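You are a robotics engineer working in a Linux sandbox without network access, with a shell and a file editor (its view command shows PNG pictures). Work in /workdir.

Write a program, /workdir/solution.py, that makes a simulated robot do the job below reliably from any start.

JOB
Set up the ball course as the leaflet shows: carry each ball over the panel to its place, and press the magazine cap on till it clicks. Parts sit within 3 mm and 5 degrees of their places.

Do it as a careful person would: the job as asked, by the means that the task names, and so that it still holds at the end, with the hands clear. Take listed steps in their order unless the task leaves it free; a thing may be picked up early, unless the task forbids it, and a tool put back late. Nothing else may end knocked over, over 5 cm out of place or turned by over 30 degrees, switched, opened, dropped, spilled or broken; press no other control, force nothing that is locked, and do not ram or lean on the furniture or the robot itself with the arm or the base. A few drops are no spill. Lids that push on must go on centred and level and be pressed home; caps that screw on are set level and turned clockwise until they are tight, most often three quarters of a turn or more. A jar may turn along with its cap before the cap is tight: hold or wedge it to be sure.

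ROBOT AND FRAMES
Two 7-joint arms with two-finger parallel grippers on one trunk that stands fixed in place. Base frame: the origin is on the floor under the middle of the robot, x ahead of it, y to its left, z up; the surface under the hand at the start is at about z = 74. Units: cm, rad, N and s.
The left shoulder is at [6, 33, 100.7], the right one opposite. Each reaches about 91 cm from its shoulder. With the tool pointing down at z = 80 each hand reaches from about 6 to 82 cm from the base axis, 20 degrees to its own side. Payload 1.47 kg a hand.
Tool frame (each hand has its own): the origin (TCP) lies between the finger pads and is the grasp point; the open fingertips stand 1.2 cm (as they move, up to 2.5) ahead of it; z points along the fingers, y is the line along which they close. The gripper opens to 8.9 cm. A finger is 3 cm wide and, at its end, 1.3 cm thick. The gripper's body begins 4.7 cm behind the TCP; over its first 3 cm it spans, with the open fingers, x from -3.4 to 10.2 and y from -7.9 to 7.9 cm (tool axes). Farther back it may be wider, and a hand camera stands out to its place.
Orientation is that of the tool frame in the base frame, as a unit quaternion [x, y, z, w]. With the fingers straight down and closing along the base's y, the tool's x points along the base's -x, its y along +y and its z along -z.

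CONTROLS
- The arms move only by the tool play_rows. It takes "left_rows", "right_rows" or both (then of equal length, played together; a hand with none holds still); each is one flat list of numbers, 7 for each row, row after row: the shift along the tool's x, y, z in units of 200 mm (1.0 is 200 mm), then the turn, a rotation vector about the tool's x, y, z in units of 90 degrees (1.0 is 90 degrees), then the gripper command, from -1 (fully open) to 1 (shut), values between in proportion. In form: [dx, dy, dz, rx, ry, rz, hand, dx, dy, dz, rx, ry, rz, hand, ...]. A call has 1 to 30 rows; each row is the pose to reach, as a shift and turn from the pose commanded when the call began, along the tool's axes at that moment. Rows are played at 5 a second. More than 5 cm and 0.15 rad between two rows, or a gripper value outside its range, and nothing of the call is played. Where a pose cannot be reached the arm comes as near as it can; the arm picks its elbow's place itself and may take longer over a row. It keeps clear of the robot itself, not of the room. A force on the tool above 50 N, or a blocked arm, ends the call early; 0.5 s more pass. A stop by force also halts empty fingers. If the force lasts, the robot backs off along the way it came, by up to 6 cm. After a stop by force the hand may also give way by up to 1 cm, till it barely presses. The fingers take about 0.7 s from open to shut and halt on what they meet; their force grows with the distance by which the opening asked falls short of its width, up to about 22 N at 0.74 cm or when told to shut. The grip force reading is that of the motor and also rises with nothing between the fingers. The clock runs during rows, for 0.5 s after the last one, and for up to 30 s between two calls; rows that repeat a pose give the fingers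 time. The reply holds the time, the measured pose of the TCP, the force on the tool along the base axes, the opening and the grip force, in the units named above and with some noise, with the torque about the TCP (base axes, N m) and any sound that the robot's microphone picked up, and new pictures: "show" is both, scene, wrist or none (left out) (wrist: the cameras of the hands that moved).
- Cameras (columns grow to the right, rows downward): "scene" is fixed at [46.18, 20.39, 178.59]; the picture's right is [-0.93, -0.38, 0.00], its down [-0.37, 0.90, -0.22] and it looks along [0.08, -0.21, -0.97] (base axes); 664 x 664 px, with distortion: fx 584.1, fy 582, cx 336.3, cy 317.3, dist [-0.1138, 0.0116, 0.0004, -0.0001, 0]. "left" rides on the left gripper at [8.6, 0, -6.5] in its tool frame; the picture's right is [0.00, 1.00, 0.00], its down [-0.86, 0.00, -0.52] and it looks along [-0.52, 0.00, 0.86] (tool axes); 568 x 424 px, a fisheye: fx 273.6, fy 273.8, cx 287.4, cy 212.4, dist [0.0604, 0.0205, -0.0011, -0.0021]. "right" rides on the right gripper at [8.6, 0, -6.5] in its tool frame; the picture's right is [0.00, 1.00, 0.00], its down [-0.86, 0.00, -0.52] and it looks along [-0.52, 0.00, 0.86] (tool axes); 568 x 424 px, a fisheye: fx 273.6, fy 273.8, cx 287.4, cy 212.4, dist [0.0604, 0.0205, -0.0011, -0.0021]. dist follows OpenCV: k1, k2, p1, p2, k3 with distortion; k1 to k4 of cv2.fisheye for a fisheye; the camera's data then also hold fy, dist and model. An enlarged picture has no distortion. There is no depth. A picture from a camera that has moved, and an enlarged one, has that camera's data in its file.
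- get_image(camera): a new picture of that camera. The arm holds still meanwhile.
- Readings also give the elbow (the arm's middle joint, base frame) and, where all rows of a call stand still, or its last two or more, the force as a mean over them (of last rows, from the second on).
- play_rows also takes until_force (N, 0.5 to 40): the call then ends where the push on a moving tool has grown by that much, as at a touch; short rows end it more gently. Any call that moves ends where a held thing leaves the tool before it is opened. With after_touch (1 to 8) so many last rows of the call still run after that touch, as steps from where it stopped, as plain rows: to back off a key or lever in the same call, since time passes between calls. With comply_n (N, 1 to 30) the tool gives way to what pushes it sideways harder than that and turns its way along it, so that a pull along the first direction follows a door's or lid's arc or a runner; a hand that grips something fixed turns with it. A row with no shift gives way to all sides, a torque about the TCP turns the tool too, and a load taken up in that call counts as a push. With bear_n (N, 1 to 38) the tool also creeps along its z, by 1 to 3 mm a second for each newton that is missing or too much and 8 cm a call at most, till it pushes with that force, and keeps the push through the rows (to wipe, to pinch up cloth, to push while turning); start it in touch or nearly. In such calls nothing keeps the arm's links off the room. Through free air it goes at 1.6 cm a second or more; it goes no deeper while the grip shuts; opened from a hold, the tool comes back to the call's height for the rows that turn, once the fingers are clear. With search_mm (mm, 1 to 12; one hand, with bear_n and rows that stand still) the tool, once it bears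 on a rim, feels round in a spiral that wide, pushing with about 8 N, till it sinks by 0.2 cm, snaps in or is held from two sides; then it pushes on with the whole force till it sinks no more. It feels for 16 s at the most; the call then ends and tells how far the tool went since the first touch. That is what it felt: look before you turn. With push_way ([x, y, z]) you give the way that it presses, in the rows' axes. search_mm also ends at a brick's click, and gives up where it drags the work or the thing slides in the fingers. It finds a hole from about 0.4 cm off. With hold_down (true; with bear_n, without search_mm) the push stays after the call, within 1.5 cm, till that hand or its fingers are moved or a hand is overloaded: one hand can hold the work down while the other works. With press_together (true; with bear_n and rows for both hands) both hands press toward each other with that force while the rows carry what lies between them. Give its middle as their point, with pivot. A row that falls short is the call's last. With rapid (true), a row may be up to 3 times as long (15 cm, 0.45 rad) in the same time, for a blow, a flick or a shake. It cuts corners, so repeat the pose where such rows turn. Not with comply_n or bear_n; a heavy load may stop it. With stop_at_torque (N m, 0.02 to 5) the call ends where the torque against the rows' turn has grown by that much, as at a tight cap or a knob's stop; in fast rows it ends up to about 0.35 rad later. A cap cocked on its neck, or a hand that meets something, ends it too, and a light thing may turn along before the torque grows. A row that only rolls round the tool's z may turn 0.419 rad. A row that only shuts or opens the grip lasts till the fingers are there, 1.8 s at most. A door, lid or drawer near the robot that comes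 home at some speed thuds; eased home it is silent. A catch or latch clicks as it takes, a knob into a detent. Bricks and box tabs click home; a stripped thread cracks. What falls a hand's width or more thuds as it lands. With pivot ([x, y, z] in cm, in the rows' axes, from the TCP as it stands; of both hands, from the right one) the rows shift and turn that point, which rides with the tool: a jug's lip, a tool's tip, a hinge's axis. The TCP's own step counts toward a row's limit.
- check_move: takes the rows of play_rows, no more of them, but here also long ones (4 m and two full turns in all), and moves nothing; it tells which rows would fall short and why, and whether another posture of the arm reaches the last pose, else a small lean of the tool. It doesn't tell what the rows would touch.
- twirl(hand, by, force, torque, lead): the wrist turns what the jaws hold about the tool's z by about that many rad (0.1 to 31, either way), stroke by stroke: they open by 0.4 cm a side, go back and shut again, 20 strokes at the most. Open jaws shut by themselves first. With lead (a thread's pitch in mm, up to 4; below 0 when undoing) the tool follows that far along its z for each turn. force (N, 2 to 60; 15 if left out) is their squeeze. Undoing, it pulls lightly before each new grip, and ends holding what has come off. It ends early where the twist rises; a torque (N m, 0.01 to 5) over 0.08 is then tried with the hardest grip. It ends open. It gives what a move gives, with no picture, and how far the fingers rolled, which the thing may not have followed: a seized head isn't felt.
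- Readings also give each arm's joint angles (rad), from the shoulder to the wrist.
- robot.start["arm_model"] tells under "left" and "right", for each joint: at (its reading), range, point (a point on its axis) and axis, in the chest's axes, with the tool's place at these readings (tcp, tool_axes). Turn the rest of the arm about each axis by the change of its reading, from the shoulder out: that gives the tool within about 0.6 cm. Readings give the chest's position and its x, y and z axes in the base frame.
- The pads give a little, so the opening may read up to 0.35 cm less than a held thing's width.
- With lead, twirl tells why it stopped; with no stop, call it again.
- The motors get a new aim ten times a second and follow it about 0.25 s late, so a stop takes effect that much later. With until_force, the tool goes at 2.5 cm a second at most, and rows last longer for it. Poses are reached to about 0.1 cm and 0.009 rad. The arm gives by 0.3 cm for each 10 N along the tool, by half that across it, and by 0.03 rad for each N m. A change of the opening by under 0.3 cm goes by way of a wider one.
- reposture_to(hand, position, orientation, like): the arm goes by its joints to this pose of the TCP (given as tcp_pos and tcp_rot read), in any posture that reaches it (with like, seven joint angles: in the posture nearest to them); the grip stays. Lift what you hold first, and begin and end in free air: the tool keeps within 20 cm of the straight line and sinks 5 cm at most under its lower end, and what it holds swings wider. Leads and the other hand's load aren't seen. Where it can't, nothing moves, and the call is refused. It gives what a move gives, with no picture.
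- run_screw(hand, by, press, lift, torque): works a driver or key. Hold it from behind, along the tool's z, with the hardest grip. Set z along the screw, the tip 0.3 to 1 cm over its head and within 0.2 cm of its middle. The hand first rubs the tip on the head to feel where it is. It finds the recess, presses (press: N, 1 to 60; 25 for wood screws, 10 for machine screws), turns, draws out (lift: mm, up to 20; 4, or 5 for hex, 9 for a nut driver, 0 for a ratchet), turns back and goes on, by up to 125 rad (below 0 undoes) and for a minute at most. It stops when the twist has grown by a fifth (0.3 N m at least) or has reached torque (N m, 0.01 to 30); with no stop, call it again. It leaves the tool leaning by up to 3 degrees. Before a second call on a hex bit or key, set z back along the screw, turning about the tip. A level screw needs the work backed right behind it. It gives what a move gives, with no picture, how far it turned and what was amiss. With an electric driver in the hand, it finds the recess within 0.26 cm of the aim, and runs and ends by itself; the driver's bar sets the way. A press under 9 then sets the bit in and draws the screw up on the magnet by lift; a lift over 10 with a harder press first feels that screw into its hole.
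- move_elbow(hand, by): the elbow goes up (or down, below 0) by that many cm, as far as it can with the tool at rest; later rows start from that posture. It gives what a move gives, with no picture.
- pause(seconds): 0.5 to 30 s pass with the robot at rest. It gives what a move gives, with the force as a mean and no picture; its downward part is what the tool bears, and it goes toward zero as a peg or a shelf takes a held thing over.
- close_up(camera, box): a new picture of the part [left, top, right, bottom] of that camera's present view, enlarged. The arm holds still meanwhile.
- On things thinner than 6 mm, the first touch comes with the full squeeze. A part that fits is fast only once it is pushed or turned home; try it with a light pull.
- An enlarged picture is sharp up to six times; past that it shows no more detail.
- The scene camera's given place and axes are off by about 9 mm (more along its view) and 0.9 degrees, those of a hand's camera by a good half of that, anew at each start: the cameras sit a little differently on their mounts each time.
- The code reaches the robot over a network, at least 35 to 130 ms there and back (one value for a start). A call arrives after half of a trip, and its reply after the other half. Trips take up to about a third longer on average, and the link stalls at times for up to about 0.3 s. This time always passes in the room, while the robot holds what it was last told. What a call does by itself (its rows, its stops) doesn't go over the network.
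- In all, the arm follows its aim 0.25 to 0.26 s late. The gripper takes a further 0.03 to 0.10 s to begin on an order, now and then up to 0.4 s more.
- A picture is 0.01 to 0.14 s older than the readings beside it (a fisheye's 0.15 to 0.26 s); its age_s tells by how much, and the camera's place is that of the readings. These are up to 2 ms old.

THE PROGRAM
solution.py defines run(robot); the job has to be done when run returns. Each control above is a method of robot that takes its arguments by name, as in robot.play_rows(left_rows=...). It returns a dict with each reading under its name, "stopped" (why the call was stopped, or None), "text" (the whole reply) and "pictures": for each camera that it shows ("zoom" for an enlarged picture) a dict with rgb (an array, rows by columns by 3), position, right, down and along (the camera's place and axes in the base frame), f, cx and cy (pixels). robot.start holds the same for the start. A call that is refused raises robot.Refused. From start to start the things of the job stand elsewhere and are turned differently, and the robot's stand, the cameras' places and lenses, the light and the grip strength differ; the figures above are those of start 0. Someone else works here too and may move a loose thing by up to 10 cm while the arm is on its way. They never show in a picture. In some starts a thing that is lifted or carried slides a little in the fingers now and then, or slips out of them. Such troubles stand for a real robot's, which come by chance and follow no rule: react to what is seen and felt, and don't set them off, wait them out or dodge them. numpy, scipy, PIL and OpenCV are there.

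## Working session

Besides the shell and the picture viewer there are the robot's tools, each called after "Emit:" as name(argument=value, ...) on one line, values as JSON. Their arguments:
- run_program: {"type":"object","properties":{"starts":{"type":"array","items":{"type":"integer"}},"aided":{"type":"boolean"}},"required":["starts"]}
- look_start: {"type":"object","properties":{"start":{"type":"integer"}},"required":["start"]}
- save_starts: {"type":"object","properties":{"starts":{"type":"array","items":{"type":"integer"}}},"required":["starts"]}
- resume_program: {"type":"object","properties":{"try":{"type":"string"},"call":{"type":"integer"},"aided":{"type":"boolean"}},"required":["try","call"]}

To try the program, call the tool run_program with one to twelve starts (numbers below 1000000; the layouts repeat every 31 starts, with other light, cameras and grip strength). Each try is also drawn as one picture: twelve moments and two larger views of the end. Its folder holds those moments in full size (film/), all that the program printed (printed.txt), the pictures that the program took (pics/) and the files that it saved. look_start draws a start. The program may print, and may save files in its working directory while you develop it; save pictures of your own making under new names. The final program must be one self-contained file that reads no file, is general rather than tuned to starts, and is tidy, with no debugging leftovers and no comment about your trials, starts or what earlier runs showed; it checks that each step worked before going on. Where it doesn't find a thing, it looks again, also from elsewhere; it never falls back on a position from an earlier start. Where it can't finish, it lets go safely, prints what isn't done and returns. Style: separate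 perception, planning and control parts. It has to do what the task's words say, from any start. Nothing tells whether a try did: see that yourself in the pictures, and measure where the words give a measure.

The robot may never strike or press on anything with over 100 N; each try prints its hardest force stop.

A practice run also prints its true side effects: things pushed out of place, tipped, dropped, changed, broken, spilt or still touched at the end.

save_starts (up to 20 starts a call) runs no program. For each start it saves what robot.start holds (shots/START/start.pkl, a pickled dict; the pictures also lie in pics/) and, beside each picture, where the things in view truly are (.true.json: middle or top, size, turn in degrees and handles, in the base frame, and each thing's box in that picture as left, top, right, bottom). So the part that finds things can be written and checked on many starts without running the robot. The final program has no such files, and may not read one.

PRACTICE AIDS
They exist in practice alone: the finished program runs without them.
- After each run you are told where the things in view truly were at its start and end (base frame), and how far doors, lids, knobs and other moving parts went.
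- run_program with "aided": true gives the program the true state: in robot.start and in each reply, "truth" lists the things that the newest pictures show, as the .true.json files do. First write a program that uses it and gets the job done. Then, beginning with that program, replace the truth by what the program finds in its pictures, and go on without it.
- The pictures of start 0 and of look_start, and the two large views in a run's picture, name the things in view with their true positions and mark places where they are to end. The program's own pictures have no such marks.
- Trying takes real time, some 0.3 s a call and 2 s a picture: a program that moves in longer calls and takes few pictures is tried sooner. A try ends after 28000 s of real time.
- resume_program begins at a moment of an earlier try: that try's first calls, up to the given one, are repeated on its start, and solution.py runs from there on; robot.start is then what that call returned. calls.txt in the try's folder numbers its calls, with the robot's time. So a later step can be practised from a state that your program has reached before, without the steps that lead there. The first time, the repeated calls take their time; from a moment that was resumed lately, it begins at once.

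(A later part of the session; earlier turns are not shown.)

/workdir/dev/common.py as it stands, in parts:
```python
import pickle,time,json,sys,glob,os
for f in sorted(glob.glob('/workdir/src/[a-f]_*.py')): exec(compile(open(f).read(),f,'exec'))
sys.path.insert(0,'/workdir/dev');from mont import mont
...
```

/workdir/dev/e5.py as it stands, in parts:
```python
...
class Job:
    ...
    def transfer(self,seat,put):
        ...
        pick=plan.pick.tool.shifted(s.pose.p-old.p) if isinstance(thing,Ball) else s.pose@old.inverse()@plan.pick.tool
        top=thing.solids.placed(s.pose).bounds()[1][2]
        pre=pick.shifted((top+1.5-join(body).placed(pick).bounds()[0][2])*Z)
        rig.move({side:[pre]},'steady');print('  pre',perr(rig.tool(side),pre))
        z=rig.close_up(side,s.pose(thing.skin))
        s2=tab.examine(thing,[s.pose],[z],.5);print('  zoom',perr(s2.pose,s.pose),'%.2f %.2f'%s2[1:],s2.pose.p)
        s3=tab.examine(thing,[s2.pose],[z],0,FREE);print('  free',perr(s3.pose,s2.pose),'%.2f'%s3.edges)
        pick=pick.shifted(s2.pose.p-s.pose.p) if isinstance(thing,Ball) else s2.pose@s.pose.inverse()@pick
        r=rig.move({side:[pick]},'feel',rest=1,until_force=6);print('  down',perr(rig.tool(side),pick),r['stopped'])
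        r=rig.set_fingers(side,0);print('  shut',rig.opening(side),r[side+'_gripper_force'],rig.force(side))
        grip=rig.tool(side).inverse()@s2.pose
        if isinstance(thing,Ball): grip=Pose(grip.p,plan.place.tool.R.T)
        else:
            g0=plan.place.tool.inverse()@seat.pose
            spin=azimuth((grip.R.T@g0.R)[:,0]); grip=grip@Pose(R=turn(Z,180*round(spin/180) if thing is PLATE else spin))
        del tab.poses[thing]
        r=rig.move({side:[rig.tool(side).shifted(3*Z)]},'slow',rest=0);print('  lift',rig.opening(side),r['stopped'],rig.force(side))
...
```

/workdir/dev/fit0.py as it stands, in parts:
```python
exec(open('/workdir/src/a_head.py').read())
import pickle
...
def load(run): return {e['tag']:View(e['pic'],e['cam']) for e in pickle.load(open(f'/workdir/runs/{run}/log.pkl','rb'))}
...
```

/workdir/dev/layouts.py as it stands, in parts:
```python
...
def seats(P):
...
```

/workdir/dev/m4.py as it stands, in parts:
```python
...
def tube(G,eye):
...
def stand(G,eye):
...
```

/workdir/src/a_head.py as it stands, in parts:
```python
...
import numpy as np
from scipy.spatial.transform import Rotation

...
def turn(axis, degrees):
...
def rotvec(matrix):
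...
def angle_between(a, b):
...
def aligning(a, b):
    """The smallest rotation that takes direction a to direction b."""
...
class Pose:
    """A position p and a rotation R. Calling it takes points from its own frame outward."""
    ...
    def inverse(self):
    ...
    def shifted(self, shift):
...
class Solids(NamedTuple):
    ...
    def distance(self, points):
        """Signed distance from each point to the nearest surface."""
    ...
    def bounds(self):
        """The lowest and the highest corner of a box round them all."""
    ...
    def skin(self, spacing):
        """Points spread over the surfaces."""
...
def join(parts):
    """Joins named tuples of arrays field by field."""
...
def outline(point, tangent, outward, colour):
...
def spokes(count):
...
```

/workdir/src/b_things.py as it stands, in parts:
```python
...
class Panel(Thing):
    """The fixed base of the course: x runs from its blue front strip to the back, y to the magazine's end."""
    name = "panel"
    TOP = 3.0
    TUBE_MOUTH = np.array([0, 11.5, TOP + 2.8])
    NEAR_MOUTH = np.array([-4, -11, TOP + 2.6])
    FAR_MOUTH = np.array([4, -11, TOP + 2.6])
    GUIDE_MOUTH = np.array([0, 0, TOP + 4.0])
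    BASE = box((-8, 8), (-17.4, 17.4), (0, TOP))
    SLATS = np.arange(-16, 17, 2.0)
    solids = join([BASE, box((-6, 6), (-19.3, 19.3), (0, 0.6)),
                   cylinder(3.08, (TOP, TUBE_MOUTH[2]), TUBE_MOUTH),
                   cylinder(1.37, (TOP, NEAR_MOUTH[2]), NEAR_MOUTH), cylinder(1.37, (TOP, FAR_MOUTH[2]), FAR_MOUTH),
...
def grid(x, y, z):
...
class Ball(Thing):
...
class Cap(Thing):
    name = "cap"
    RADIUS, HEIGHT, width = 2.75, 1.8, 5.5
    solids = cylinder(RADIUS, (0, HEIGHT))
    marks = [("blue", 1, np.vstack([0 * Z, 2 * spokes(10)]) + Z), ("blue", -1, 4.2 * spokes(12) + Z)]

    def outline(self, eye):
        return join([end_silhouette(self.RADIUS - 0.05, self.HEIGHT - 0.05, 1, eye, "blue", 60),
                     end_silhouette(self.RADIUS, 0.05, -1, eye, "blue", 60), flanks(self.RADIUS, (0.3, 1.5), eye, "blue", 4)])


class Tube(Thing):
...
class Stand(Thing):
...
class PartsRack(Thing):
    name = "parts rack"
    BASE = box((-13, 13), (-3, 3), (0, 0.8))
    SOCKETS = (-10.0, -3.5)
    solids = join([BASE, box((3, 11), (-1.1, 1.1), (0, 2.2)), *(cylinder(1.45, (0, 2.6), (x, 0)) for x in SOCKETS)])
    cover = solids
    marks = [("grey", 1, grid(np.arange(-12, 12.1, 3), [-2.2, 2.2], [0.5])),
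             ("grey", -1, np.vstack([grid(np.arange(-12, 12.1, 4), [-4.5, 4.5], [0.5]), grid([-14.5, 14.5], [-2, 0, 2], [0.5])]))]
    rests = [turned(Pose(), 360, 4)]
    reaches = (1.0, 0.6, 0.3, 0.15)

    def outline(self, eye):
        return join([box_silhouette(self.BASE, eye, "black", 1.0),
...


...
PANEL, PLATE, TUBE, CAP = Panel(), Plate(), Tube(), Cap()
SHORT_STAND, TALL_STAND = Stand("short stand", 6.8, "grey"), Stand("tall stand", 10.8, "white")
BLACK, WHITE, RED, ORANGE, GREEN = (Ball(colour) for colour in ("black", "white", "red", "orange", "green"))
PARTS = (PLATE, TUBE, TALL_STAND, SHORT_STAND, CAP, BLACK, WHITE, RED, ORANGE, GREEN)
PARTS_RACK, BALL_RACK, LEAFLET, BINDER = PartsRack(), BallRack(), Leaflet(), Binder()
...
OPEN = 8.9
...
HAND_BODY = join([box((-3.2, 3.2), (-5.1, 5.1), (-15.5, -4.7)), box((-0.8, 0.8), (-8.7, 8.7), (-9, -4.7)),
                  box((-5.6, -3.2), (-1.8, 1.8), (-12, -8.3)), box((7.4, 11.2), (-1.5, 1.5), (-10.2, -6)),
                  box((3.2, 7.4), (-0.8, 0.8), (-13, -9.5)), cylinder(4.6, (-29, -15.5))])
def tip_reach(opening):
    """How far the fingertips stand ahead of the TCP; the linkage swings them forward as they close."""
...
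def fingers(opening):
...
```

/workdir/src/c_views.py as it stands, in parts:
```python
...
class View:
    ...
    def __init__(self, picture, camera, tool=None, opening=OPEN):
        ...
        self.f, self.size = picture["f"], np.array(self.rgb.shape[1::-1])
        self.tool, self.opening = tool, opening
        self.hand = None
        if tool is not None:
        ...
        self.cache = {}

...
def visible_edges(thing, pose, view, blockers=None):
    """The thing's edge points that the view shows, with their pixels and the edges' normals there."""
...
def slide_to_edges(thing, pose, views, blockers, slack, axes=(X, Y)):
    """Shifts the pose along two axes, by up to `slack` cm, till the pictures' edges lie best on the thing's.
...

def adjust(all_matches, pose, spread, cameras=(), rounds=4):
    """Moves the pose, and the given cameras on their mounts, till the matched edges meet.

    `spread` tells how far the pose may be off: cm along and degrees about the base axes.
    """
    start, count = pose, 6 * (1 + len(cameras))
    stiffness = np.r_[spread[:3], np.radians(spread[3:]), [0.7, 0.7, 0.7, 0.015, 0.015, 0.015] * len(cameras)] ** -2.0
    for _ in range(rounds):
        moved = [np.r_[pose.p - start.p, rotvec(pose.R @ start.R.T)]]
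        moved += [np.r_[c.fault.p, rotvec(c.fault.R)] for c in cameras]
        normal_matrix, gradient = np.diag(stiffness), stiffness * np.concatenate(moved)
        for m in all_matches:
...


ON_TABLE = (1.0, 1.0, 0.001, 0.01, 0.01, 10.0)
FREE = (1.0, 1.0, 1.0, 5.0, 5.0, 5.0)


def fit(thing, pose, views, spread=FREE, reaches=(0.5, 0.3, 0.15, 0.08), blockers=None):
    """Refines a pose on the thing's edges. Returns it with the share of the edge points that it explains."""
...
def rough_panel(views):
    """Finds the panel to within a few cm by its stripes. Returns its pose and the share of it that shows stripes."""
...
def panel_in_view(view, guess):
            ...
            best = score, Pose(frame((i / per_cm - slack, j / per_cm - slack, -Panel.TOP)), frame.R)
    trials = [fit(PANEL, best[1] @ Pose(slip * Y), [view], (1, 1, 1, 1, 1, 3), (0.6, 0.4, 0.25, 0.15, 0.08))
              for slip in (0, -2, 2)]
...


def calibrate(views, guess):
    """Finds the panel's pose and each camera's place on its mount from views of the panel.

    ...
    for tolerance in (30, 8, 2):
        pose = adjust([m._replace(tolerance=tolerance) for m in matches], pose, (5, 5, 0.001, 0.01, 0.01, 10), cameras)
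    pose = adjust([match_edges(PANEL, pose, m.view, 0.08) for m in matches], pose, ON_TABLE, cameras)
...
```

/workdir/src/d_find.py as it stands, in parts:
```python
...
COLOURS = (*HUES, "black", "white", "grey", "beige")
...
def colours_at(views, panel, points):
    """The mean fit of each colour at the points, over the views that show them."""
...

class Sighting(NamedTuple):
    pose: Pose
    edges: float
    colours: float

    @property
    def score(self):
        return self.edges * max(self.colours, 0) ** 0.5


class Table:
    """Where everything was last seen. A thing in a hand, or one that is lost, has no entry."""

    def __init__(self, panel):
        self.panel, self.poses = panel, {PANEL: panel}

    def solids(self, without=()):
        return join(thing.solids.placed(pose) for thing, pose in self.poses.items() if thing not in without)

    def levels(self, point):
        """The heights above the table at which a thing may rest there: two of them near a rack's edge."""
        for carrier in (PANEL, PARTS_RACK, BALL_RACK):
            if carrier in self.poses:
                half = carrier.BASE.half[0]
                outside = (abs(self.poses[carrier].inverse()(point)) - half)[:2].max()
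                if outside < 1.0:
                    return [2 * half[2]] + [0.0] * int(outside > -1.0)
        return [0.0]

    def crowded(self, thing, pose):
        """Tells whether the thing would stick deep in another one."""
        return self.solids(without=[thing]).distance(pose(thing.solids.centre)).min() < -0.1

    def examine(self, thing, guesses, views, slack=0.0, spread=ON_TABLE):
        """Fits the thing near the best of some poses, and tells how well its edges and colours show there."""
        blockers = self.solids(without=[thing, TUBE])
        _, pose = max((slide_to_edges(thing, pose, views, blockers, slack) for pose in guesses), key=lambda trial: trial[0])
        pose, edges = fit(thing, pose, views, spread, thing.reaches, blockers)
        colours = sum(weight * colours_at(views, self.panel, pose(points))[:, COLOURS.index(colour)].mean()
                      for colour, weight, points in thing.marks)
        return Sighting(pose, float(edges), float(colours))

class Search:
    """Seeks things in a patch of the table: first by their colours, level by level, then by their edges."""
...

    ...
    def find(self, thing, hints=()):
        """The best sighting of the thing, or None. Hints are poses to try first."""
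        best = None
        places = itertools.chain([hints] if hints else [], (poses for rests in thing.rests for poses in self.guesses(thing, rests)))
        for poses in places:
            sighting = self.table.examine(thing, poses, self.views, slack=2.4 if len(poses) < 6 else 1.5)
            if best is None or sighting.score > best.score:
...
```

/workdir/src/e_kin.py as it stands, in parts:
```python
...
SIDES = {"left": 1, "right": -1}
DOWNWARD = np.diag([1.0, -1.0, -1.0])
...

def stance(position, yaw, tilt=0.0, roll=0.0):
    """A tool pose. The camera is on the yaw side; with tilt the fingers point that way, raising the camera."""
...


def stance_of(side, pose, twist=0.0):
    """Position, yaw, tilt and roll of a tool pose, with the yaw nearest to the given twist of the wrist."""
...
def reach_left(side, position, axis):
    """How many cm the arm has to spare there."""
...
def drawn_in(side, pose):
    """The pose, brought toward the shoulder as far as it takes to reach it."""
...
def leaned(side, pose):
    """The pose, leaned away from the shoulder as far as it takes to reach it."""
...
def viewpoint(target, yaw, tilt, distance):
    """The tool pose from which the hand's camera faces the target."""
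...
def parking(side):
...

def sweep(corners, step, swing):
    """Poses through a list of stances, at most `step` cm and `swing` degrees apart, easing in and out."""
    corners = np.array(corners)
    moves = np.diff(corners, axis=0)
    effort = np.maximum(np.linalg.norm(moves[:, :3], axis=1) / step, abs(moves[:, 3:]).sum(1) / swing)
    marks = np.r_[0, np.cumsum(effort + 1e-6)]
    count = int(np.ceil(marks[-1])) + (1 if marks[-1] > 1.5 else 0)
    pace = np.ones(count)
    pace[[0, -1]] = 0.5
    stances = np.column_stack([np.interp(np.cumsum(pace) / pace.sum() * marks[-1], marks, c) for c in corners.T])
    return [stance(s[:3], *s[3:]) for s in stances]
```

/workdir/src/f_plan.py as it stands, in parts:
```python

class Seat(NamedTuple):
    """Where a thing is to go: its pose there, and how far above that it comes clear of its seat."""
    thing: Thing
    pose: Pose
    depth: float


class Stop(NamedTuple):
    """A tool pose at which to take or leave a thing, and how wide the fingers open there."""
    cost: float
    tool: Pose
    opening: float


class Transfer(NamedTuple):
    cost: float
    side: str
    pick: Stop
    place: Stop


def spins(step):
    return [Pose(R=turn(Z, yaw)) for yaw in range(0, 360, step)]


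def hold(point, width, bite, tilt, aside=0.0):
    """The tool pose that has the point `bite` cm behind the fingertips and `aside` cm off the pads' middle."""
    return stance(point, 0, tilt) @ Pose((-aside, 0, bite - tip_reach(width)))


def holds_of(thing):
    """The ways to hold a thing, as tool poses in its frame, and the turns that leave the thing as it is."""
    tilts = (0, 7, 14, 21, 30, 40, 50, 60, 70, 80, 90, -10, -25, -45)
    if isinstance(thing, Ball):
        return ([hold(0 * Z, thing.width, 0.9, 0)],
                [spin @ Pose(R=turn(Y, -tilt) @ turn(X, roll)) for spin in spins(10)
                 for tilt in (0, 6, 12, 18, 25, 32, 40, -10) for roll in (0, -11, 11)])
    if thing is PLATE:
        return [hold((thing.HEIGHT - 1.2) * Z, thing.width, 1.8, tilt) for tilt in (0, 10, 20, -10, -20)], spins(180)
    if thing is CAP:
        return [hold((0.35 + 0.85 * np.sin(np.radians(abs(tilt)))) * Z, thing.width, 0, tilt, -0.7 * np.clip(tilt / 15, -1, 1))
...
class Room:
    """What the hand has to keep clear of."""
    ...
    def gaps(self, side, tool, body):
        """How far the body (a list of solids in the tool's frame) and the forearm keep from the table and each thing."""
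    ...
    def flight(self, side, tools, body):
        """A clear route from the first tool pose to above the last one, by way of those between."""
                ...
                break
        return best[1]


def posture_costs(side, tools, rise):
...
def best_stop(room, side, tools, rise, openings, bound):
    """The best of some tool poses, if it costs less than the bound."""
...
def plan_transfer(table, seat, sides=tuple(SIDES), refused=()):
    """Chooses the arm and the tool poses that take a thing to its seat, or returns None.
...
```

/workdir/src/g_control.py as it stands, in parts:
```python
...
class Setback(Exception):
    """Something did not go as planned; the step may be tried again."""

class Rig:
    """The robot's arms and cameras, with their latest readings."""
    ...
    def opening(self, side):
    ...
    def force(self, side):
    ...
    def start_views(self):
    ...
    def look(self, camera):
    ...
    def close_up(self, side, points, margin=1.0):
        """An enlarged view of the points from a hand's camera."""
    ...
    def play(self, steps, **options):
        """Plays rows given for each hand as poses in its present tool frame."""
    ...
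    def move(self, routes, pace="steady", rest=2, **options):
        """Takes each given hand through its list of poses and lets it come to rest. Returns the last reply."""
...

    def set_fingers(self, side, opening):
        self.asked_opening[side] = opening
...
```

```bash
cd /workdir && python3 - <<'EOF'
import re
def sub(path,old,new,count=1):
    s=open(path).read()
    assert old in s,(path,old)
    open(path,'w').write(s.replace(old,new) if count==0 else s.replace(old,new,count))
V='src/c_views.py'
sub(V,'''def adjust(all_matches, pose, spread, cameras=(), rounds=4):
    """Moves the pose, and the given cameras on their mounts, till the matched edges meet.

    `spread` tells how far the pose may be off: cm along and degrees about the base axes.
    """
    start, count = pose, 6 * (1 + len(cameras))
    stiffness = np.r_[spread[:3], np.radians(spread[3:]), [0.7, 0.7, 0.7, 0.015, 0.015, 0.015] * len(cameras)] ** -2.0
''','''class Spread(NamedTuple):
    """How far a pose may be off: cm along and degrees about three axes."""
    shift: tuple
    swing: tuple
    axes: np.ndarray = np.eye(3)

    def stiffness(self):
        return block_diag(*(self.axes / np.square(reach) @ self.axes.T for reach in (self.shift, np.radians(self.swing))))


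ON_LEVEL = Spread((1, 1, 0.001), (0.01, 0.01, 10))
STANDING = Spread((1, 1, 0.01), (0.25, 0.25, 10))
FREE = Spread((1, 1, 1), (5, 5, 5))
ON_MOUNT = Spread((0.7, 0.7, 0.7), (0.9, 0.9, 0.9))


def adjust(all_matches, pose, spread, cameras=(), rounds=4):
    """Moves the pose, and the given cameras on their mounts, till the matched edges meet."""
    start, count = pose, 6 * (1 + len(cameras))
    stiffness = block_diag(spread.stiffness(), *[ON_MOUNT.stiffness()] * len(cameras))
''')
sub(V,"np.diag(stiffness), stiffness * np.concatenate(moved)","stiffness, stiffness @ np.concatenate(moved)")
sub(V,'''ON_TABLE = (1.0, 1.0, 0.001, 0.01, 0.01, 10.0)
FREE = (1.0, 1.0, 1.0, 5.0, 5.0, 5.0)


''','')
sub(V,"(1, 1, 1, 1, 1, 3)","Spread((1, 1, 1), (1, 1, 3))")
sub(V,"(5, 5, 0.001, 0.01, 0.01, 10)","ON_LEVEL._replace(shift=(5, 5, 0.001))")
sub(V,"ON_TABLE","ON_LEVEL",0)
sub('src/a_head.py',"from scipy.spatial","from scipy.linalg import block_diag\nfrom scipy.spatial")

F='src/d_find.py'
s=open(F).read()
a=s.index('class Sighting');b=s.index('class Search')
s=s[:a]+'''class Sighting(NamedTuple):
    pose: Pose
    edges: float
    colours: float

    @property
    def score(self):
        return self.edges * max(self.colours, 0.1) ** 0.5

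    @property
    def sure(self):
        return self.edges > 0.62 or self.edges > 0.4 and self.colours > 0.3


class Table:
    """Where everything was last seen. A thing in a hand, or one that is lost, has no entry."""

    def __init__(self, panel, poses=()):
        self.panel, self.poses = panel, {PANEL: panel, **dict(poses)}

    def solids(self, without=()):
        return join(thing.solids.placed(pose) for thing, pose in self.poses.items() if thing not in without)

    def levels(self, point):
        """The heights above the table at which a thing may rest there: two of them near a rack's edge."""
        for carrier in (PANEL, PARTS_RACK, BALL_RACK):
            if carrier in self.poses:
                half = carrier.BASE.half[0]
                outside = (abs(self.poses[carrier].inverse()(point)) - half)[:2].max()
                if outside < 1.0:
                    return [2 * half[2]] + [0.0] * int(outside > -1.0)
        return [0.0]

    def crowded(self, thing, pose):
        """Tells whether the thing would stick deep in another one."""
        return self.solids(without=[thing]).distance(pose(thing.solids.centre)).min() < -0.1

    def shows(self, thing, view):
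        """Tells whether enough of the thing's edges would be in the view to miss it there."""
        pose = self.poses[thing]
        edges = visible_edges(thing, pose, view, self.solids(without=[thing, TUBE]))[0]
        return len(edges.point) > 0.6 * len(thing.outline(pose.inverse()(view.pose.p)).point)

    def examine(self, thing, guesses, views, slack, spread=ON_LEVEL, axes=(X, Y)):
        """Fits the thing near the best of some poses, and tells how well its edges and colours show there."""
        blockers = self.solids(without=[thing, TUBE])
        trials = [slide_to_edges(thing, pose, views, blockers, slack, axes) for pose in guesses]
        pose, edges = fit(thing, max(trials, key=lambda trial: trial[0])[1], views, spread, thing.reaches, blockers)
        colours = sum(weight * colours_at(views, self.panel, pose(points))[:, COLOURS.index(colour)].mean()
                      for colour, weight, points in thing.marks)
        return Sighting(pose, float(edges), float(colours))

    def examine_held(self, thing, grip, view):
        """Like examine, for a thing between the fingers: it may have slid along the pads and swung about their middle."""
        tool, pads = view.tool, Pose(tip_reach(thing.width) / 2 * Z)
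        swings = (0,) if isinstance(thing, Ball) else (0, -5, 5, -11, 11, -18, 18, -26, 26)
        guesses = [tool @ pads @ Pose(R=turn(Y, swing)) @ pads.inverse() @ grip for swing in swings]
        return self.examine(thing, guesses, [view], 1.54, Spread((0.5, 0.05, 0.5), (0.4, 4, 0.4), tool.R), tool.R.T[::2])


'''+s[b:]
s=s.replace('''        """The best sighting of the thing, or None. Hints are poses to try first."""
        best = None
        places = itertools.chain([hints] if hints else [], (poses for rests in thing.rests for poses in self.guesses(thing, rests)))
        for poses in places:
            sighting = self.table.examine(thing, poses, self.views, slack=2.4 if len(poses) < 6 else 1.5)''','''        """The thing's pose, or None where it does not show well enough. Hints are poses to try first."""
        best = None
        places = itertools.chain([hints] if hints else [], (poses for rests in thing.rests for poses in self.guesses(thing, rests)))
        for poses in places:
            sighting = self.table.examine(thing, poses, self.views, 2.42 if len(poses) < 6 else 1.54)''')
s=s.replace("                break\n        return best\n","                break\n        return best.pose if best and best.sure else None\n")
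open(F,'w').write(s)

K='src/e_kin.py'
s=open(K).read()
s=s[:s.index('def sweep')]+'''def sweep(corners, step, swing):
    """Poses through a list of stances, at most `step` cm and `swing` degrees apart, slowing down at each."""
    stances = []
    for a, b in zip(corners, corners[1:]):
        effort = max(np.linalg.norm(b[:3] - a[:3]) / step, abs(b[3:] - a[3:]).sum() / swing)
        if effort > 0.5:
            pace = np.r_[0.5, np.ones(int(np.ceil(effort)) - 1), 0.5]
            stances += [a + share * (b - a) for share in np.cumsum(pace) / pace.sum()]
        elif effort > 0.02:
            stances.append(b)
    return [stance(s[:3], *s[3:]) for s in stances or corners[-1:]]
'''
open(K,'w').write(s)

P='src/f_plan.py'
s=open(P).read()
a=s.index('class Seat');b=s.index('class Stop')
s=s[:a]+'''class Seat(NamedTuple):
    """Where the hand is to leave a thing, and how far above that the thing comes clear of what holds it."""
    thing: Thing
    pose: Pose
    depth: float


class Step(NamedTuple):
    """A step of the leaflet: the thing's place on its carrier, and how far it is to fall there from the hand."""
    thing: Thing
    carrier: Thing
    place: np.ndarray
    depth: float
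    fall: float = 0.0

    def target(self, table):
        return table.poses[self.carrier] @ Pose(self.place)

    def seat(self, table):
        return Seat(self.thing, self.target(table) @ Pose(self.fall * Z), self.depth)


def in_tube(ball, layer):
    height = (2 * layer + 1) * Ball.RADIUS
    return Step(ball, TUBE, height * Z, 0.6, Tube.HEIGHT + 1.4 - height)


def on_stand(ball, stand):
    return Step(ball, stand, (stand.height + np.sqrt(Ball.RADIUS ** 2 - Stand.HOLLOW ** 2)) * Z, 0.6)


STEPS = (Step(PLATE, PANEL, Panel.TOP * Z, Panel.GUIDE_MOUTH[2] - Panel.TOP),
         Step(TUBE, PANEL, Panel.TUBE_MOUTH - Panel.SOCKET_DEPTH * Z, Panel.SOCKET_DEPTH),
         in_tube(BLACK, 0), in_tube(WHITE, 1), in_tube(RED, 2),
         Step(CAP, TUBE, (Tube.HEIGHT - Cap.SKIRT) * Z, Cap.SKIRT),
         Step(SHORT_STAND, PANEL, Panel.NEAR_MOUTH - Panel.SOCKET_DEPTH * Z, Panel.SOCKET_DEPTH),
         Step(TALL_STAND, PANEL, Panel.FAR_MOUTH - Panel.SOCKET_DEPTH * Z, Panel.SOCKET_DEPTH),
         on_stand(ORANGE, SHORT_STAND), on_stand(GREEN, TALL_STAND))


'''+s[b:]
s+='''

def squared_up(thing, tool, grip, goal):
    """The tool pose nearest to the given one that puts the held thing at the goal."""
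    held = tool @ grip
    if isinstance(thing, Ball):
        correction = np.eye(3)
    elif thing is PLATE:
        correction = max((goal.R @ spin.R @ held.R.T for spin in spins(180)), key=np.trace)
    else:
        correction = aligning(held.axis, goal.axis)
    return Pose(goal.p - correction @ tool.R @ grip.p, correction @ tool.R)


def plan_place(table, seat, side, grip, planned):
    """Where the tool has to be to seat a thing as it now sits in the fingers, or None. The planned stop is kept if it still does."""
    room, openings = Room(table, seat.thing), [(0, planned.opening)]
    kept = squared_up(seat.thing, planned.tool, grip, seat.pose)
    if reach_left(side, kept.p + seat.depth * Z, kept.axis) > -0.3 and room.gaps(side, kept, [HAND_BODY, fingers(planned.opening)]).min() > 0:
        return planned._replace(tool=kept)
    way = Pose(-grip.p @ DOWNWARD, DOWNWARD) if isinstance(seat.thing, Ball) else grip.inverse()
    return best_stop(room, side, [seat.pose @ spin @ way for spin in holds_of(seat.thing)[1]], seat.depth + 1, openings, 30.0)


def corner_first(depth):
    """Poses of the plate, from its seat, that lead it into the guides: one corner goes in and leans on its guide, then the other."""
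    corner, lean = -6 * X, turn(Y, -4)
    path = [Pose(corner + (x, 0, depth + z), lean) @ Pose(-corner) for x, z in ((0.17, 0.4), (0.17, -0.5), (-0.16, -0.5), (-0.12, -1.3))]
    return path + [Pose((depth - 1.3) * Z)]
'''
open(P,'w').write(s)
B='src/b_things.py'
sub(B,"    TOP = 3.0\n","    TOP, SOCKET_DEPTH = 3.0, 2.2\n")
sub(B,"RADIUS, HEIGHT, width = 2.75, 1.8, 5.5","RADIUS, HEIGHT, SKIRT, width = 2.75, 1.8, 0.8, 5.5")
EOF
cat > src/h_job.py <<'EOF'


class Lookout:
    """Takes the cameras where they are needed and keeps the map of the table up to date."""
    WIDE = (((-8, 24, 0), 0, 33, 46), ((4, 34, 0), 25, 50, 48))
    CLOSE = (((0, 2, 3), 40, 35, 33), ((0, 2, 3), -95, 35, 33))

    def __init__(self, rig):
        self.rig, self.table = rig, None

    def travel(self, goals):
        """Takes empty hands to the given poses, over everything that is known."""
        rig, routes = self.rig, {}
        for side, goal in goals.items():
            if not rig.tool(side).near(goal, 1, 3):
                body = [HAND_BODY, fingers(max(rig.opening(side), rig.asked_opening[side]))]
                routes[side] = Room(self.table).flight(side, [rig.tool(side), goal], body) if self.table else [goal]
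        if routes:
            rig.move(routes, "quick")

    def tour(self, middle, enlarge=False):
        """Goes round the table with both hands, yielding the views of each stop."""
        rig = self.rig

        def station(side, offset, yaw, tilt, distance):
            return drawn_in(side, viewpoint(middle + np.multiply(offset, (1, SIDES[side], 1)), yaw * SIDES[side], tilt, distance))

        rig.asked_opening = dict.fromkeys(SIDES, OPEN)
        for stop in self.WIDE:
            self.travel({side: station(side, *stop) for side in SIDES})
            yield [rig.look(side) for side in SIDES]
        for side in reversed(SIDES):
            views = []
            for stop in self.CLOSE:
                self.travel({side: station(side, *stop), other(side): parking(other(side))})
                views.append(rig.look(side))
                if enlarge:
                    views.append(rig.close_up(side, middle + grid((-8, 8), (-17, 17), [Panel.TOP])))
            yield views
        self.travel({side: parking(side) for side in SIDES})
        yield [rig.look("scene")]

    def find_panel(self):
        """Finds the panel, calibrates the cameras on it, and returns the plain views that were taken for that."""
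        rig = self.rig
        guess, share = rough_panel(rig.start_views())
        rig.shift({side: max(110 - rig.tool(side).p[2], 0) * Z for side in SIDES}, "quick", rest=0)
        for _ in range(3):
            if share < 0.3:
                self.travel({side: stance((40, 22 * sign, 115), 0, 35) for side, sign in SIDES.items()})
                guess, share = rough_panel([rig.look(camera) for camera in rig.cameras])
            if guess is not None:
                views = sum(self.tour(guess.p, enlarge=True), [])
                panel, agreeing = calibrate(views, guess)
                if all(sum(view.camera.name == side for view in agreeing) >= 3 for side in SIDES):
                    self.table = Table(panel)
                    return [view for view in views if view.plain and (view.camera.name in SIDES or view in agreeing)]
            share = 0.0
        raise Setback("the panel was not found")

    def search(self, views, things):
        """Looks for the things all over the table, first where they were last seen."""
        table = self.table
        search = Search(table, views, table.panel.p[:2] + (8, -8), (42, 62))
        for thing in things:
            hints = [table.poses.pop(thing)] if thing in table.poses else []
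            if thing is PARTS_RACK and PLATE in table.poses:
                hints += [table.poses[PLATE] @ spin @ PartsRack.SLOT.inverse() for spin in spins(180)]
            pose = search.find(thing, hints)
            if pose is not None:
                table.poses[thing] = pose

    def survey(self):
        self.search(self.find_panel(), (LEAFLET, BINDER, BALL_RACK, PLATE, PARTS_RACK, *PARTS[1:]))

    def relocate(self, things):
        """Finds loose things anew, from ever more places till all of them show."""
        views, missing = [], list(things)
        for batch in self.tour(self.table.panel.p):
            views += batch
            if len(views) >= 4:
                self.search(views, missing)
                missing = [thing for thing in things if thing not in self.table.poses]
                if not missing:
                    return

    def check_around(self, side, thing, loose):
        """Makes sure from above that the thing and its loose neighbours are where they were. Returns those that are not."""
        table, view, moved = self.table, self.rig.look(side), []
        middle = table.poses[thing].p
        for near in [thing] + [t for t in loose if t is not thing and t in table.poses]:
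            before = table.poses[near]
            if near is thing or np.linalg.norm(before.p - middle) < 26 and table.shows(near, view):
                sighting = table.examine(near, [before], [view], 0.44)
                if near is thing and sighting.sure:
                    table.poses[near] = sighting.pose
                elif near is thing or sighting.edges < 0.3:
                    pose = Search(table, [view], before.p[:2], (20, 20)).find(near)
                    if pose is not None:
                        table.poses[near] = pose
                        moved.append(near)
                    elif near is thing:
                        raise Setback(f"the {thing} is no longer where it was")
        return moved

    def pinpoint(self, side, thing):
        """Measures a loose thing in an enlarged view. Returns whether it is there."""
        before = self.table.poses[thing]
        view = self.rig.close_up(side, before(thing.skin))
        sighting = self.table.examine(thing, [before], [view], 0.66, STANDING)
        if sighting.sure:
            self.table.poses[thing] = sighting.pose
        return sighting.sure

    def measure_grip(self, side, thing, grip):
        """The held thing's pose in the tool frame."""
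        tool = self.rig.tool(side)
        sighting = self.table.examine_held(thing, grip, self.rig.close_up(side, (tool @ grip)(thing.skin), 1.5))
        if sighting.edges < 0.3:
            raise Setback(f"the {thing} does not show between the fingers")
        return tool.inverse() @ sighting.pose

    def confirm(self, step, views):
        """Tells whether the step's thing shows at its place; if so, notes its pose."""
        thing, target = step.thing, step.target(self.table)
        table = Table(self.table.panel.shifted(-20 * Z)) if step.fall else self.table
        sighting = table.examine(thing, [self.table.poses.get(thing, target)], views, 0.22, FREE)
        off = np.linalg.norm(sighting.pose(thing.solids.centre.mean(0)) - target(thing.solids.centre.mean(0)))
        lean = 0 if isinstance(thing, Ball) else angle_between(sighting.pose.axis, target.axis)
        placed = sighting.edges > 0.35 and off < (0.8 if step.fall else 0.3) and lean < 4
        if placed:
            self.table.poses[thing] = sighting.pose
        return placed


class Handler:
    """Picks things up, carries them and puts them in their seats."""

    def __init__(self, rig, lookout):
        self.rig, self.lookout, self.table = rig, lookout, lookout.table
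        self.refused = []
        self.side = self.thing = self.grip = self.origin = None

    @property
    def holding(self):
        return self.thing is not None and abs(self.rig.opening(self.side) - self.thing.width + 0.1) < 0.4

    def go(self, route, pace, stop=None, **options):
        """Moves the working hand. Returns whether a touch ended the move; raises where anything else went wrong."""
        reply = self.rig.move({self.side: route}, pace, **options)
        if self.thing is not None and not self.holding:
            raise Setback(f"the {self.thing} slipped out of the fingers")
        if reply["stopped"] and "until_force" not in options:
            raise Setback(reply["stopped"])
        if not reply["stopped"] and not self.rig.tool(self.side).near(route[-1], 1.0, 4):
            self.refused.append((self.side, stop.tool if stop else route[-1]))
            raise Setback("the arm fell short of a pose")
        return bool(reply["stopped"])

    def approach(self, seat, loose):
        """Brings the open fingers right over the thing, following it if it is moved meanwhile. Returns the plan."""
        rig, table, thing = self.rig, self.table, seat.thing
        for _ in range(5):
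            plan, planned_at = plan_transfer(table, seat, refused=self.refused), table.poses[thing]
            if plan is None:
                raise Setback(f"no hand can take the {thing} to its place")
            side = self.side = plan.side
            self.lookout.travel({other(side): parking(other(side))})
            rig.asked_opening[side] = plan.pick.opening
            self.lookout.travel({side: plan.pick.tool})
            if self.lookout.check_around(side, thing, loose):
                continue
            tool = following(thing, plan.pick.tool, planned_at, table.poses[thing])
            rise = thing.solids.placed(table.poses[thing]).bounds()[1][2] + 1.5 - fingers(plan.pick.opening).placed(tool).bounds()[0][2]
            self.go([leaned(side, tool.shifted(rise * Z))], "steady", plan.pick)
            if self.lookout.pinpoint(side, thing):
                return plan._replace(pick=plan.pick._replace(tool=following(thing, plan.pick.tool, planned_at, table.poses[thing])))
        raise Setback(f"the {thing} could not be made out from above")

    def take(self, seat, loose):
        """Picks the thing up. Returns the stop that was planned for leaving it."""
        rig, thing = self.rig, seat.thing
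        plan = self.approach(seat, loose)
        if self.go([plan.pick.tool], "feel", plan.pick, rest=1, until_force=5):
            self.refused.append((self.side, plan.pick.tool))
            raise Setback(f"the fingers met something on their way to the {thing}")
        rig.set_fingers(self.side, 0)
        self.thing, self.grip = thing, plan.place.tool.inverse() @ seat.pose
        self.origin = Seat(thing, self.table.poses.pop(thing), 1.5), plan.pick
        if not self.holding:
            raise Setback(f"the fingers did not close on the {thing}")
        self.go([rig.tool(self.side).shifted(3 * Z)], "slow", rest=0)
        return plan.place

    def carry(self, seat, stop, by_way_of=()):
        rig, side = self.rig, self.side
        body = [HAND_BODY, fingers(self.thing.width), self.thing.solids.placed(self.grip)]
        over = leaned(side, stop.tool.shifted((seat.depth + 2.5) * Z))
        between = [Pose((*point[:2], over.p[2]), over.R) for point in by_way_of]
        self.go(Room(self.table).flight(side, [rig.tool(side), *between, over], body) + [over], "steady", stop)

    def aim(self, seat, stop):
        """Looks how the thing sits in the fingers and brings it just over its seat. Returns the stop that seats it."""
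        for _ in range(4):
            self.grip = self.lookout.measure_grip(self.side, self.thing, self.grip)
            before, stop = stop, plan_place(self.table, seat, self.side, self.grip, stop)
            if stop is None:
                raise Setback(f"the {self.thing} has turned too far in the fingers")
            if stop.tool.near(before.tool, 0.5, 3):
                break
            self.carry(seat, stop) if not stop.tool.near(before.tool, 8, 30) else \
                self.go([leaned(self.side, stop.tool.shifted((seat.depth + 2.5) * Z))], "slow", stop)
        self.line_up(stop.tool.shifted((seat.depth + 0.5) * Z), stop)
        return stop

    def line_up(self, tool, stop):
        """Goes to the tool pose, and takes out what is left sideways at the held thing's foot."""
        self.go([tool], "slow", stop, rest=1)
        for _ in range(3):
            error = tool(self.grip.p) - self.rig.tool(self.side)(self.grip.p)
            if np.hypot(*error[:2]) < 0.06:
                break
            self.rig.shift({self.side: error}, "slow", rest=1)

    def height_over(self, seat):
        return (self.rig.tool(self.side)(self.grip.p) - seat.pose.p)[2]

    def insert(self, seat, stop):
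        """Pushes the thing down into its socket or guides till it meets the floor. Returns the stop that was used."""
        for aside in (0 * X, 0 * X, *(0.15 * spokes(4))):
            stop = self.aim(seat, stop)
            goal = stop.tool.shifted(aside)
            if self.thing is PLATE:
                lead = [seat.pose @ pose @ seat.pose.inverse() @ goal for pose in corner_first(seat.depth)]
                self.line_up(lead[0], stop)
                caught = self.go(lead[1:], "creep", stop, rest=0, until_force=12)
            else:
                caught = self.go([goal.shifted((seat.depth + 0.3) * Z), goal.shifted((seat.depth - 0.5) * Z)], "creep", stop, rest=0, until_force=7)
            if not caught:
                self.go([goal.shifted(0.3 * Z)], "feel", stop, rest=0, until_force=12)
                self.rig.shift({self.side: -(self.height_over(seat) + 0.6) * Z}, "creep", rest=0, until_force=8)
            if self.height_over(seat) < 0.25:
                return stop
            self.rig.shift({self.side: (seat.depth + 1.5 - self.height_over(seat)) * Z}, "slow")
        raise Setback(f"the {self.thing} did not go in")

    def press_on(self, seat, stop):
        """Sets the cap on the tube and presses. Returns the stop that was used and whether the cap clicked."""
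        stop = self.aim(seat, stop)
        reply = self.rig.shift({self.side: -(self.height_over(seat) + 1.0) * Z}, "creep", rest=1, until_force=20)
        return stop, clicked(reply)

    def press_again(self, seat, stop):
        """Presses on the middle of the cap with the shut fingertips. Returns whether it clicked."""
        rig, side = self.rig, self.side
        top = Pose(seat.pose(Cap.HEIGHT * Z), stop.tool.R)
        tips = fingers(0).placed(Pose(R=top.R)).skin(0.3)
        touch = top.shifted(-tips[tips[:, 2] < tips[:, 2].min() + 0.03].mean(0))
        rig.set_fingers(side, 0)
        self.go([touch.shifted(1.5 * Z)], "slow", stop)
        reply = rig.shift({side: -2.8 * Z}, "creep", rest=1, until_force=28)
        rig.asked_opening[side] = stop.opening
        self.go([leaned(side, touch.shifted(7 * Z))], "slow", stop)
        return clicked(reply)

    def set_down(self, seat, stop):
        """Lowers the thing onto its seat, or into the mouth of the tube. Returns the stop that was used."""
        stop = self.aim(seat, stop)
        self.go([stop.tool], "creep", stop, rest=1, until_force=4)
        if self.height_over(seat) > 0.7:
            raise Setback(f"the {self.thing} met something over its place")
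        return stop

    def let_go(self, opening):
        """Opens the fingers and raises the hand. Returns where the thing was left."""
        left_at = self.rig.tool(self.side) @ self.grip
        self.rig.set_fingers(self.side, opening)
        self.thing = None
        self.go([leaned(self.side, self.rig.tool(self.side).shifted(rise * Z)) for rise in (3.5, 7)], "slow")
        return left_at

    def clear_out(self):
        """After a setback: puts back what is still held, opens the fingers and raises the hand."""
        rig = self.rig
        if self.holding:
            try:
                seat, stop = self.origin
                self.carry(seat, stop)
                self.table.poses[seat.thing] = seat.pose
                self.set_down(seat, stop)
            except Setback:
                if self.holding:
                    rig.shift({self.side: -self.height_over(self.origin[0]) * Z}, "feel", until_force=4)
        if self.side:
            rig.set_fingers(self.side, min(OPEN, max(rig.opening(self.side), rig.asked_opening[self.side] - 1.5) + 1.5))
            rig.shift({self.side: 3 * Z}, "slow", rest=0)
        self.thing = None


# ======================================================================================
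# The job
# ======================================================================================

class Job:
    MOST_SETBACKS = 10

    def __init__(self, robot):
        self.rig = Rig(robot)
        self.lookout = Lookout(self.rig)
        self.handler = None
        self.done = set()

    @property
    def table(self):
        return self.lookout.table

    def open_steps(self):
        return [step for step in STEPS if step.thing not in self.done]

    def loose(self):
        return [step.thing for step in self.open_steps()]

    def carry_out(self, step):
        handler, thing = self.handler, step.thing
        if thing not in self.table.poses:
            raise Setback(f"the {thing} was not found")
        seat = step.seat(self.table)
        stop = handler.take(seat, self.loose())
        handler.carry(seat, stop, [self.table.panel(2 * Y)] if isinstance(thing, Ball) else [])
        snapped = True
        if isinstance(thing, Ball):
            stop = handler.set_down(seat, stop)
        elif thing is CAP:
            stop, snapped = handler.press_on(seat, stop)
        else:
            stop = handler.insert(seat, stop)
        handler.let_go(stop.opening)
        if not snapped and not handler.press_again(seat, stop):
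            print("No click was heard from the cap.")
        view = self.rig.close_up(handler.side, step.target(self.table)(thing.skin))
        if not self.lookout.confirm(step, [view]):
            raise Setback(f"the {thing} does not show at its place")
        self.done.add(thing)

    def run(self):
        self.lookout.survey()
        self.handler = Handler(self.rig, self.lookout)
        setbacks = 0
        while self.open_steps() and setbacks < self.MOST_SETBACKS:
            try:
                self.carry_out(self.open_steps()[0])
            except Setback as trouble:
                print(f"Setback: {trouble}.")
                setbacks += 1
                self.handler.clear_out()
                self.lookout.relocate(self.loose())
        self.lookout.travel({side: parking(side) for side in SIDES})


def run(robot):
    job = Job(robot)
    job.run()
    print("Not done: " + ", ".join(map(str, job.loose())) if job.loose() else "The ball course is set up.")
EOF
python3 - <<'EOF'
def sub(path,old,new):
    s=open('/workdir/'+path).read();assert old in s,(path,old);open('/workdir/'+path,'w').write(s.replace(old,new,1))
sub('src/g_control.py','''    def set_fingers(''','''    def shift(self, shifts, pace, rest=2, **options):
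        """Moves each given hand straight by a vector of the base frame, without turning it."""
        count = max(1, int(np.ceil(max(map(np.linalg.norm, shifts.values())) / self.PACES[pace][0])))
        shares = [*np.arange(1, count + 1) / count, *[1.0] * rest]
        if pace == "quick":
            options["rapid"] = True
        for first in range(0, len(shares), 30):
            begun = shares[first - 1] if first else 0.0
            reply = self.play({side: [Pose((share - begun) * shift @ self.tool(side).R) for share in shares[first:first + 30]]
                               for side, shift in shifts.items()}, **options)
            if reply["stopped"]:
                break
        return reply

    def set_fingers(''')
sub('src/g_control.py','''class Rig:''','''def clicked(reply):
    return any(word in str(reply.get("heard")) for word in ("click", "snap"))


class Rig:''')
sub('src/e_kin.py','''def stance(position''','''def other(side):
    return "left" if side == "right" else "right"


def stance(position''')
sub('src/f_plan.py','''def squared_up(''','''def following(thing, tool, before, after):
    """The tool pose that stands to the thing at `after` as the given one did at `before`, turned no more than need be."""
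    return squared_up(thing, tool, tool.inverse() @ before, after)


def squared_up(''')
sub('src/b_things.py','''    SOCKETS = (-10.0, -3.5)
''','''    SOCKETS, SLOT = (-10.0, -3.5), Pose((7, 0, 0.8))
''')
sub('src/c_views.py','''        self.tool, self.opening = tool, opening
''','''        self.tool, self.opening, self.plain = tool, opening, picture.get("dist") is not None
''')
EOF
cat > dev/rec.py <<'EOF'


# ---- development recorder ----
import pickle, time
np.set_printoptions(suppress=True,precision=2,linewidth=200)
class _Rec:
    def __init__(s, robot):
        s.r = robot; s.start = robot.start; s.Refused = robot.Refused; s.f = open('rec.pkl', 'wb'); s.n = 0; s.clock=0
        pickle.dump(dict(robot.start), s.f)
    def __getattr__(s, name):
        def call(**k):
            try: out = getattr(s.r, name)(**k)
            except s.Refused as e:
                pickle.dump((name, k, {'refused': str(e)}), s.f); s.f.flush(); raise
            s.n += 1; s.clock=out.get('clock',s.clock)
            if out.get('heard') or out.get('stopped'): _log('   call',name,out.get('heard'),(out.get('stopped') or '')[:90])
            pickle.dump((name, k, dict(out)), s.f); s.f.flush()
            return out
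        return call
_R=[None];_LOG=[None]
def _log(*a):
    if _LOG[0] is None: _LOG[0]=open('dev.log','w')
    print('%3d %3d'%(_R[0].n,_R[0].clock),*a,file=_LOG[0]);_LOG[0].flush()
def _pe(a,b): return '%s %s'%(((a.p-b.p)*10).round(1),(rotvec(a.R@b.R.T)*1000).round())
def _wrap(owner,name,fmt):
    f=owner[name] if isinstance(owner,dict) else getattr(owner,name)
    def g(*a,**k):
        out=f(*a,**k);t=fmt(out,*a,**k)
        if t: _log(t)
        return out
    owner.__setitem__(name,g) if isinstance(owner,dict) else setattr(owner,name,g)
_wrap(Table,'examine',lambda o,self,th,gs,vs,*a,**k:'   ex %s %dv%s %.2f %.2f %s at %s'%(th,len(vs),'' if vs[0].plain else 'z',o.edges,o.colours,_pe(o.pose,gs[0]),o.pose.p))
_wrap(globals(),'plan_transfer',lambda o,tab,seat,**k:'PLAN %s '%seat.thing+('%s %.1f %s %s'%(o.side,o.cost,stance_of(o.side,o.pick.tool).round(),stance_of(o.side,o.place.tool).round()) if o else 'NONE'))
_wrap(Lookout,'measure_grip',lambda o,self,side,th,g:'  grip %s %s open %.2f'%(o.p,_pe(o,g),self.rig.opening(side)))
_wrap(Lookout,'confirm',lambda o,self,step,v:'  confirm %s %s'%(step.thing,o))
_wrap(Handler,'height_over',lambda o,self,seat:'  over %s F %s'%(((self.rig.tool(self.side)(self.grip.p)-seat.pose.p)*10).round(1),self.rig.force(self.side)))
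_wrap(Lookout,'check_around',lambda o,*a:o and 'MOVED %s'%o)
_print=print
def print(*a,**k):
    if 'file' not in k: _log('>>',*a)
    _print(*a,**k)
_run = run
def run(robot):
    t = time.time(); c = time.process_time();_R[0]=_Rec(robot)
    try: _run(_R[0])
    finally: print('real %.0f cpu %.0f' % (time.time() - t, time.process_time() - c))
EOF
cat > build.sh <<'EOF'
#!/bin/sh
cd /workdir
if [ "$1" = final ]; then cat src/[a-z]_*.py > solution.py; else cat src/[a-z]_*.py dev/rec.py > solution.py; fi
python3 -c "import ast;ast.parse(open('solution.py').read())"
EOF
chmod +x build.sh; ./build.sh; python3 -c "
import pickle;s=pickle.load(open('shots/0/start.pkl','rb'));print({k:v for k,v in s['pictures']['left'].items() if k!='rgb'})"; python3 -m pyflakes solution.py 2>&1 | head
```

```text
{'position': array([ 33.97,  18.06, 109.82]), 'right': array([-4.e-04,  1.e+00,  3.e-04]), 'down': array([8.559e-01, 2.000e-04, 5.171e-01]), 'along': array([ 5.171e-01,  6.000e-04, -8.559e-01]), 'f': 273.6, 'cx': 287.4, 'cy': 212.4, 'fy': 273.8, 'dist': array([ 0.0604,  0.0205, -0.0011, -0.0021]), 'model': 'fisheye', 'age_s': 0.241}
python3.13: No module named pyflakes
```

Emit:
run_program(starts=[93,94], aided=true)

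```text
start 93: the program ran to its end; ended at 476 s after 298 calls; force stops 0; side effects: none; picture: runs/012_start93/film.png
truly, at the start (base frame, cm): magazine tube middle [66.1, 31.1, 80.1], turned -91.0 degrees; tall ball stand middle [53.0, 34.3, 79.4], turned -29.0 degrees; short ball stand middle [53.6, 22.7, 75.5], turned 85.0 degrees; hurdle plate middle [47.5, 8.4, 79.0], turned -89.0 degrees; practice ball middle [47.4, -15.9, 75.9], turned 104.0 degrees; practice ball middle [83.4, -13.8, 75.9], turned -177.0 degrees; practice ball middle [54.9, -17.2, 75.9], turned 60.0 degrees; practice ball middle [48.0, -4.2, 75.9], turned 62.0 degrees; practice ball middle [60.7, -44.3, 75.9], turned 19.0 degrees; magazine cap middle [82.0, 22.3, 74.9], turned 174.0 degrees; parts rack middle [47.3, 15.4, 75.3], turned -89.0 degrees; ball rack middle [61.5, -28.5, 74.5], turned -90.0 degrees
truly, at the end (base frame, cm): magazine tube middle [65.5, 11.5, 83.7], turned -111.0 degrees; tall ball stand middle [53.0, 34.3, 79.4], turned -29.0 degrees; short ball stand middle [53.6, 22.7, 75.5], turned 85.0 degrees; hurdle plate middle [65.6, 0.0, 81.2], turned 180.0 degrees; practice ball middle [65.5, 11.7, 79.5], turned 133.0 degrees; practice ball middle [65.4, 11.4, 83.3], turned -146.0 degrees; practice ball middle [65.5, 11.7, 87.1], turned 25.0 degrees; practice ball middle [48.0, -4.2, 75.9], turned 62.0 degrees; practice ball middle [60.7, -44.3, 75.9], turned 19.0 degrees; magazine cap middle [82.0, 22.3, 74.9], turned 174.0 degrees
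Setback: the red ball does not show at its place.
Setback: the red ball was not found.
Setback: the red ball was not found.
Setback: the red ball was not found.
Setback: the red ball was not found.
Setback: the red ball was not found.
Setback: the red ball was not found.
Setback: the red ball was not found.
Setback: the red ball was not found.
Setback: the red ball was not found.
Not done: red ball, cap, short stand, tall stand, orange ball, green ball
real 684 cpu 101

start 94: the program ran to its end; ended at 417 s after 252 calls; force stops 0; side effects: none; picture: runs/012_start94/film.png
truly, at the start (base frame, cm): magazine tube middle [78.4, 20.9, 80.1], turned 93.0 degrees; tall ball stand middle [58.5, 20.0, 79.4], turned 0.0 degrees; short ball stand middle [73.9, -0.2, 77.4], turned -23.0 degrees; hurdle plate middle [40.0, 4.8, 79.0], turned -97.0 degrees; practice ball middle [37.3, -22.8, 75.9], turned 115.0 degrees; practice ball middle [41.4, -7.3, 75.9], turned 67.0 degrees; practice ball middle [67.7, -18.8, 75.9], turned -108.0 degrees; practice ball middle [47.3, -32.7, 76.4], turned -32.0 degrees; practice ball middle [45.6, -47.0, 75.9], turned 47.0 degrees; magazine cap middle [56.0, 28.1, 74.9], turned 147.0 degrees; ball rack middle [52.7, -32.6, 74.5], turned -93.0 degrees; parts rack middle [40.9, 11.7, 75.3], turned -97.0 degrees
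truly, at the end (base frame, cm): magazine tube middle [78.4, 20.9, 80.1], turned 93.0 degrees; tall ball stand middle [58.5, 20.0, 79.4], turned 0.0 degrees; short ball stand middle [73.9, -0.2, 77.4], turned -23.0 degrees; hurdle plate middle [55.3, -5.0, 83.2], turned 180.0 degrees; practice ball middle [37.3, -22.8, 75.9], turned 115.0 degrees; practice ball middle [41.4, -7.3, 75.9], turned 67.0 degrees; practice ball middle [67.7, -18.8, 75.9], turned -108.0 degrees; practice ball middle [47.3, -32.7, 76.4], turned -32.0 degrees; practice ball middle [45.6, -47.0, 75.9], turned 47.0 degrees; magazine cap middle [56.0, 28.1, 74.9], turned 147.0 degrees; ball rack middle [52.7, -32.6, 74.5], turned -93.0 degrees
Setback: the hurdle plate does not show at its place.
Setback: the hurdle plate was not found.
Setback: the hurdle plate was not found.
Setback: the hurdle plate has turned too far in the fingers.
Setback: the hurdle plate was not found.
Setback: the hurdle plate was not found.
Setback: the hurdle plate was not found.
Setback: the hurdle plate was not found.
Setback: the hurdle plate was not found.
Setback: the hurdle plate was not found.
Not done: hurdle plate, tube, black ball, white ball, red ball, cap, short stand, tall stand, orange ball, green ball
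real 631 cpu 113
```

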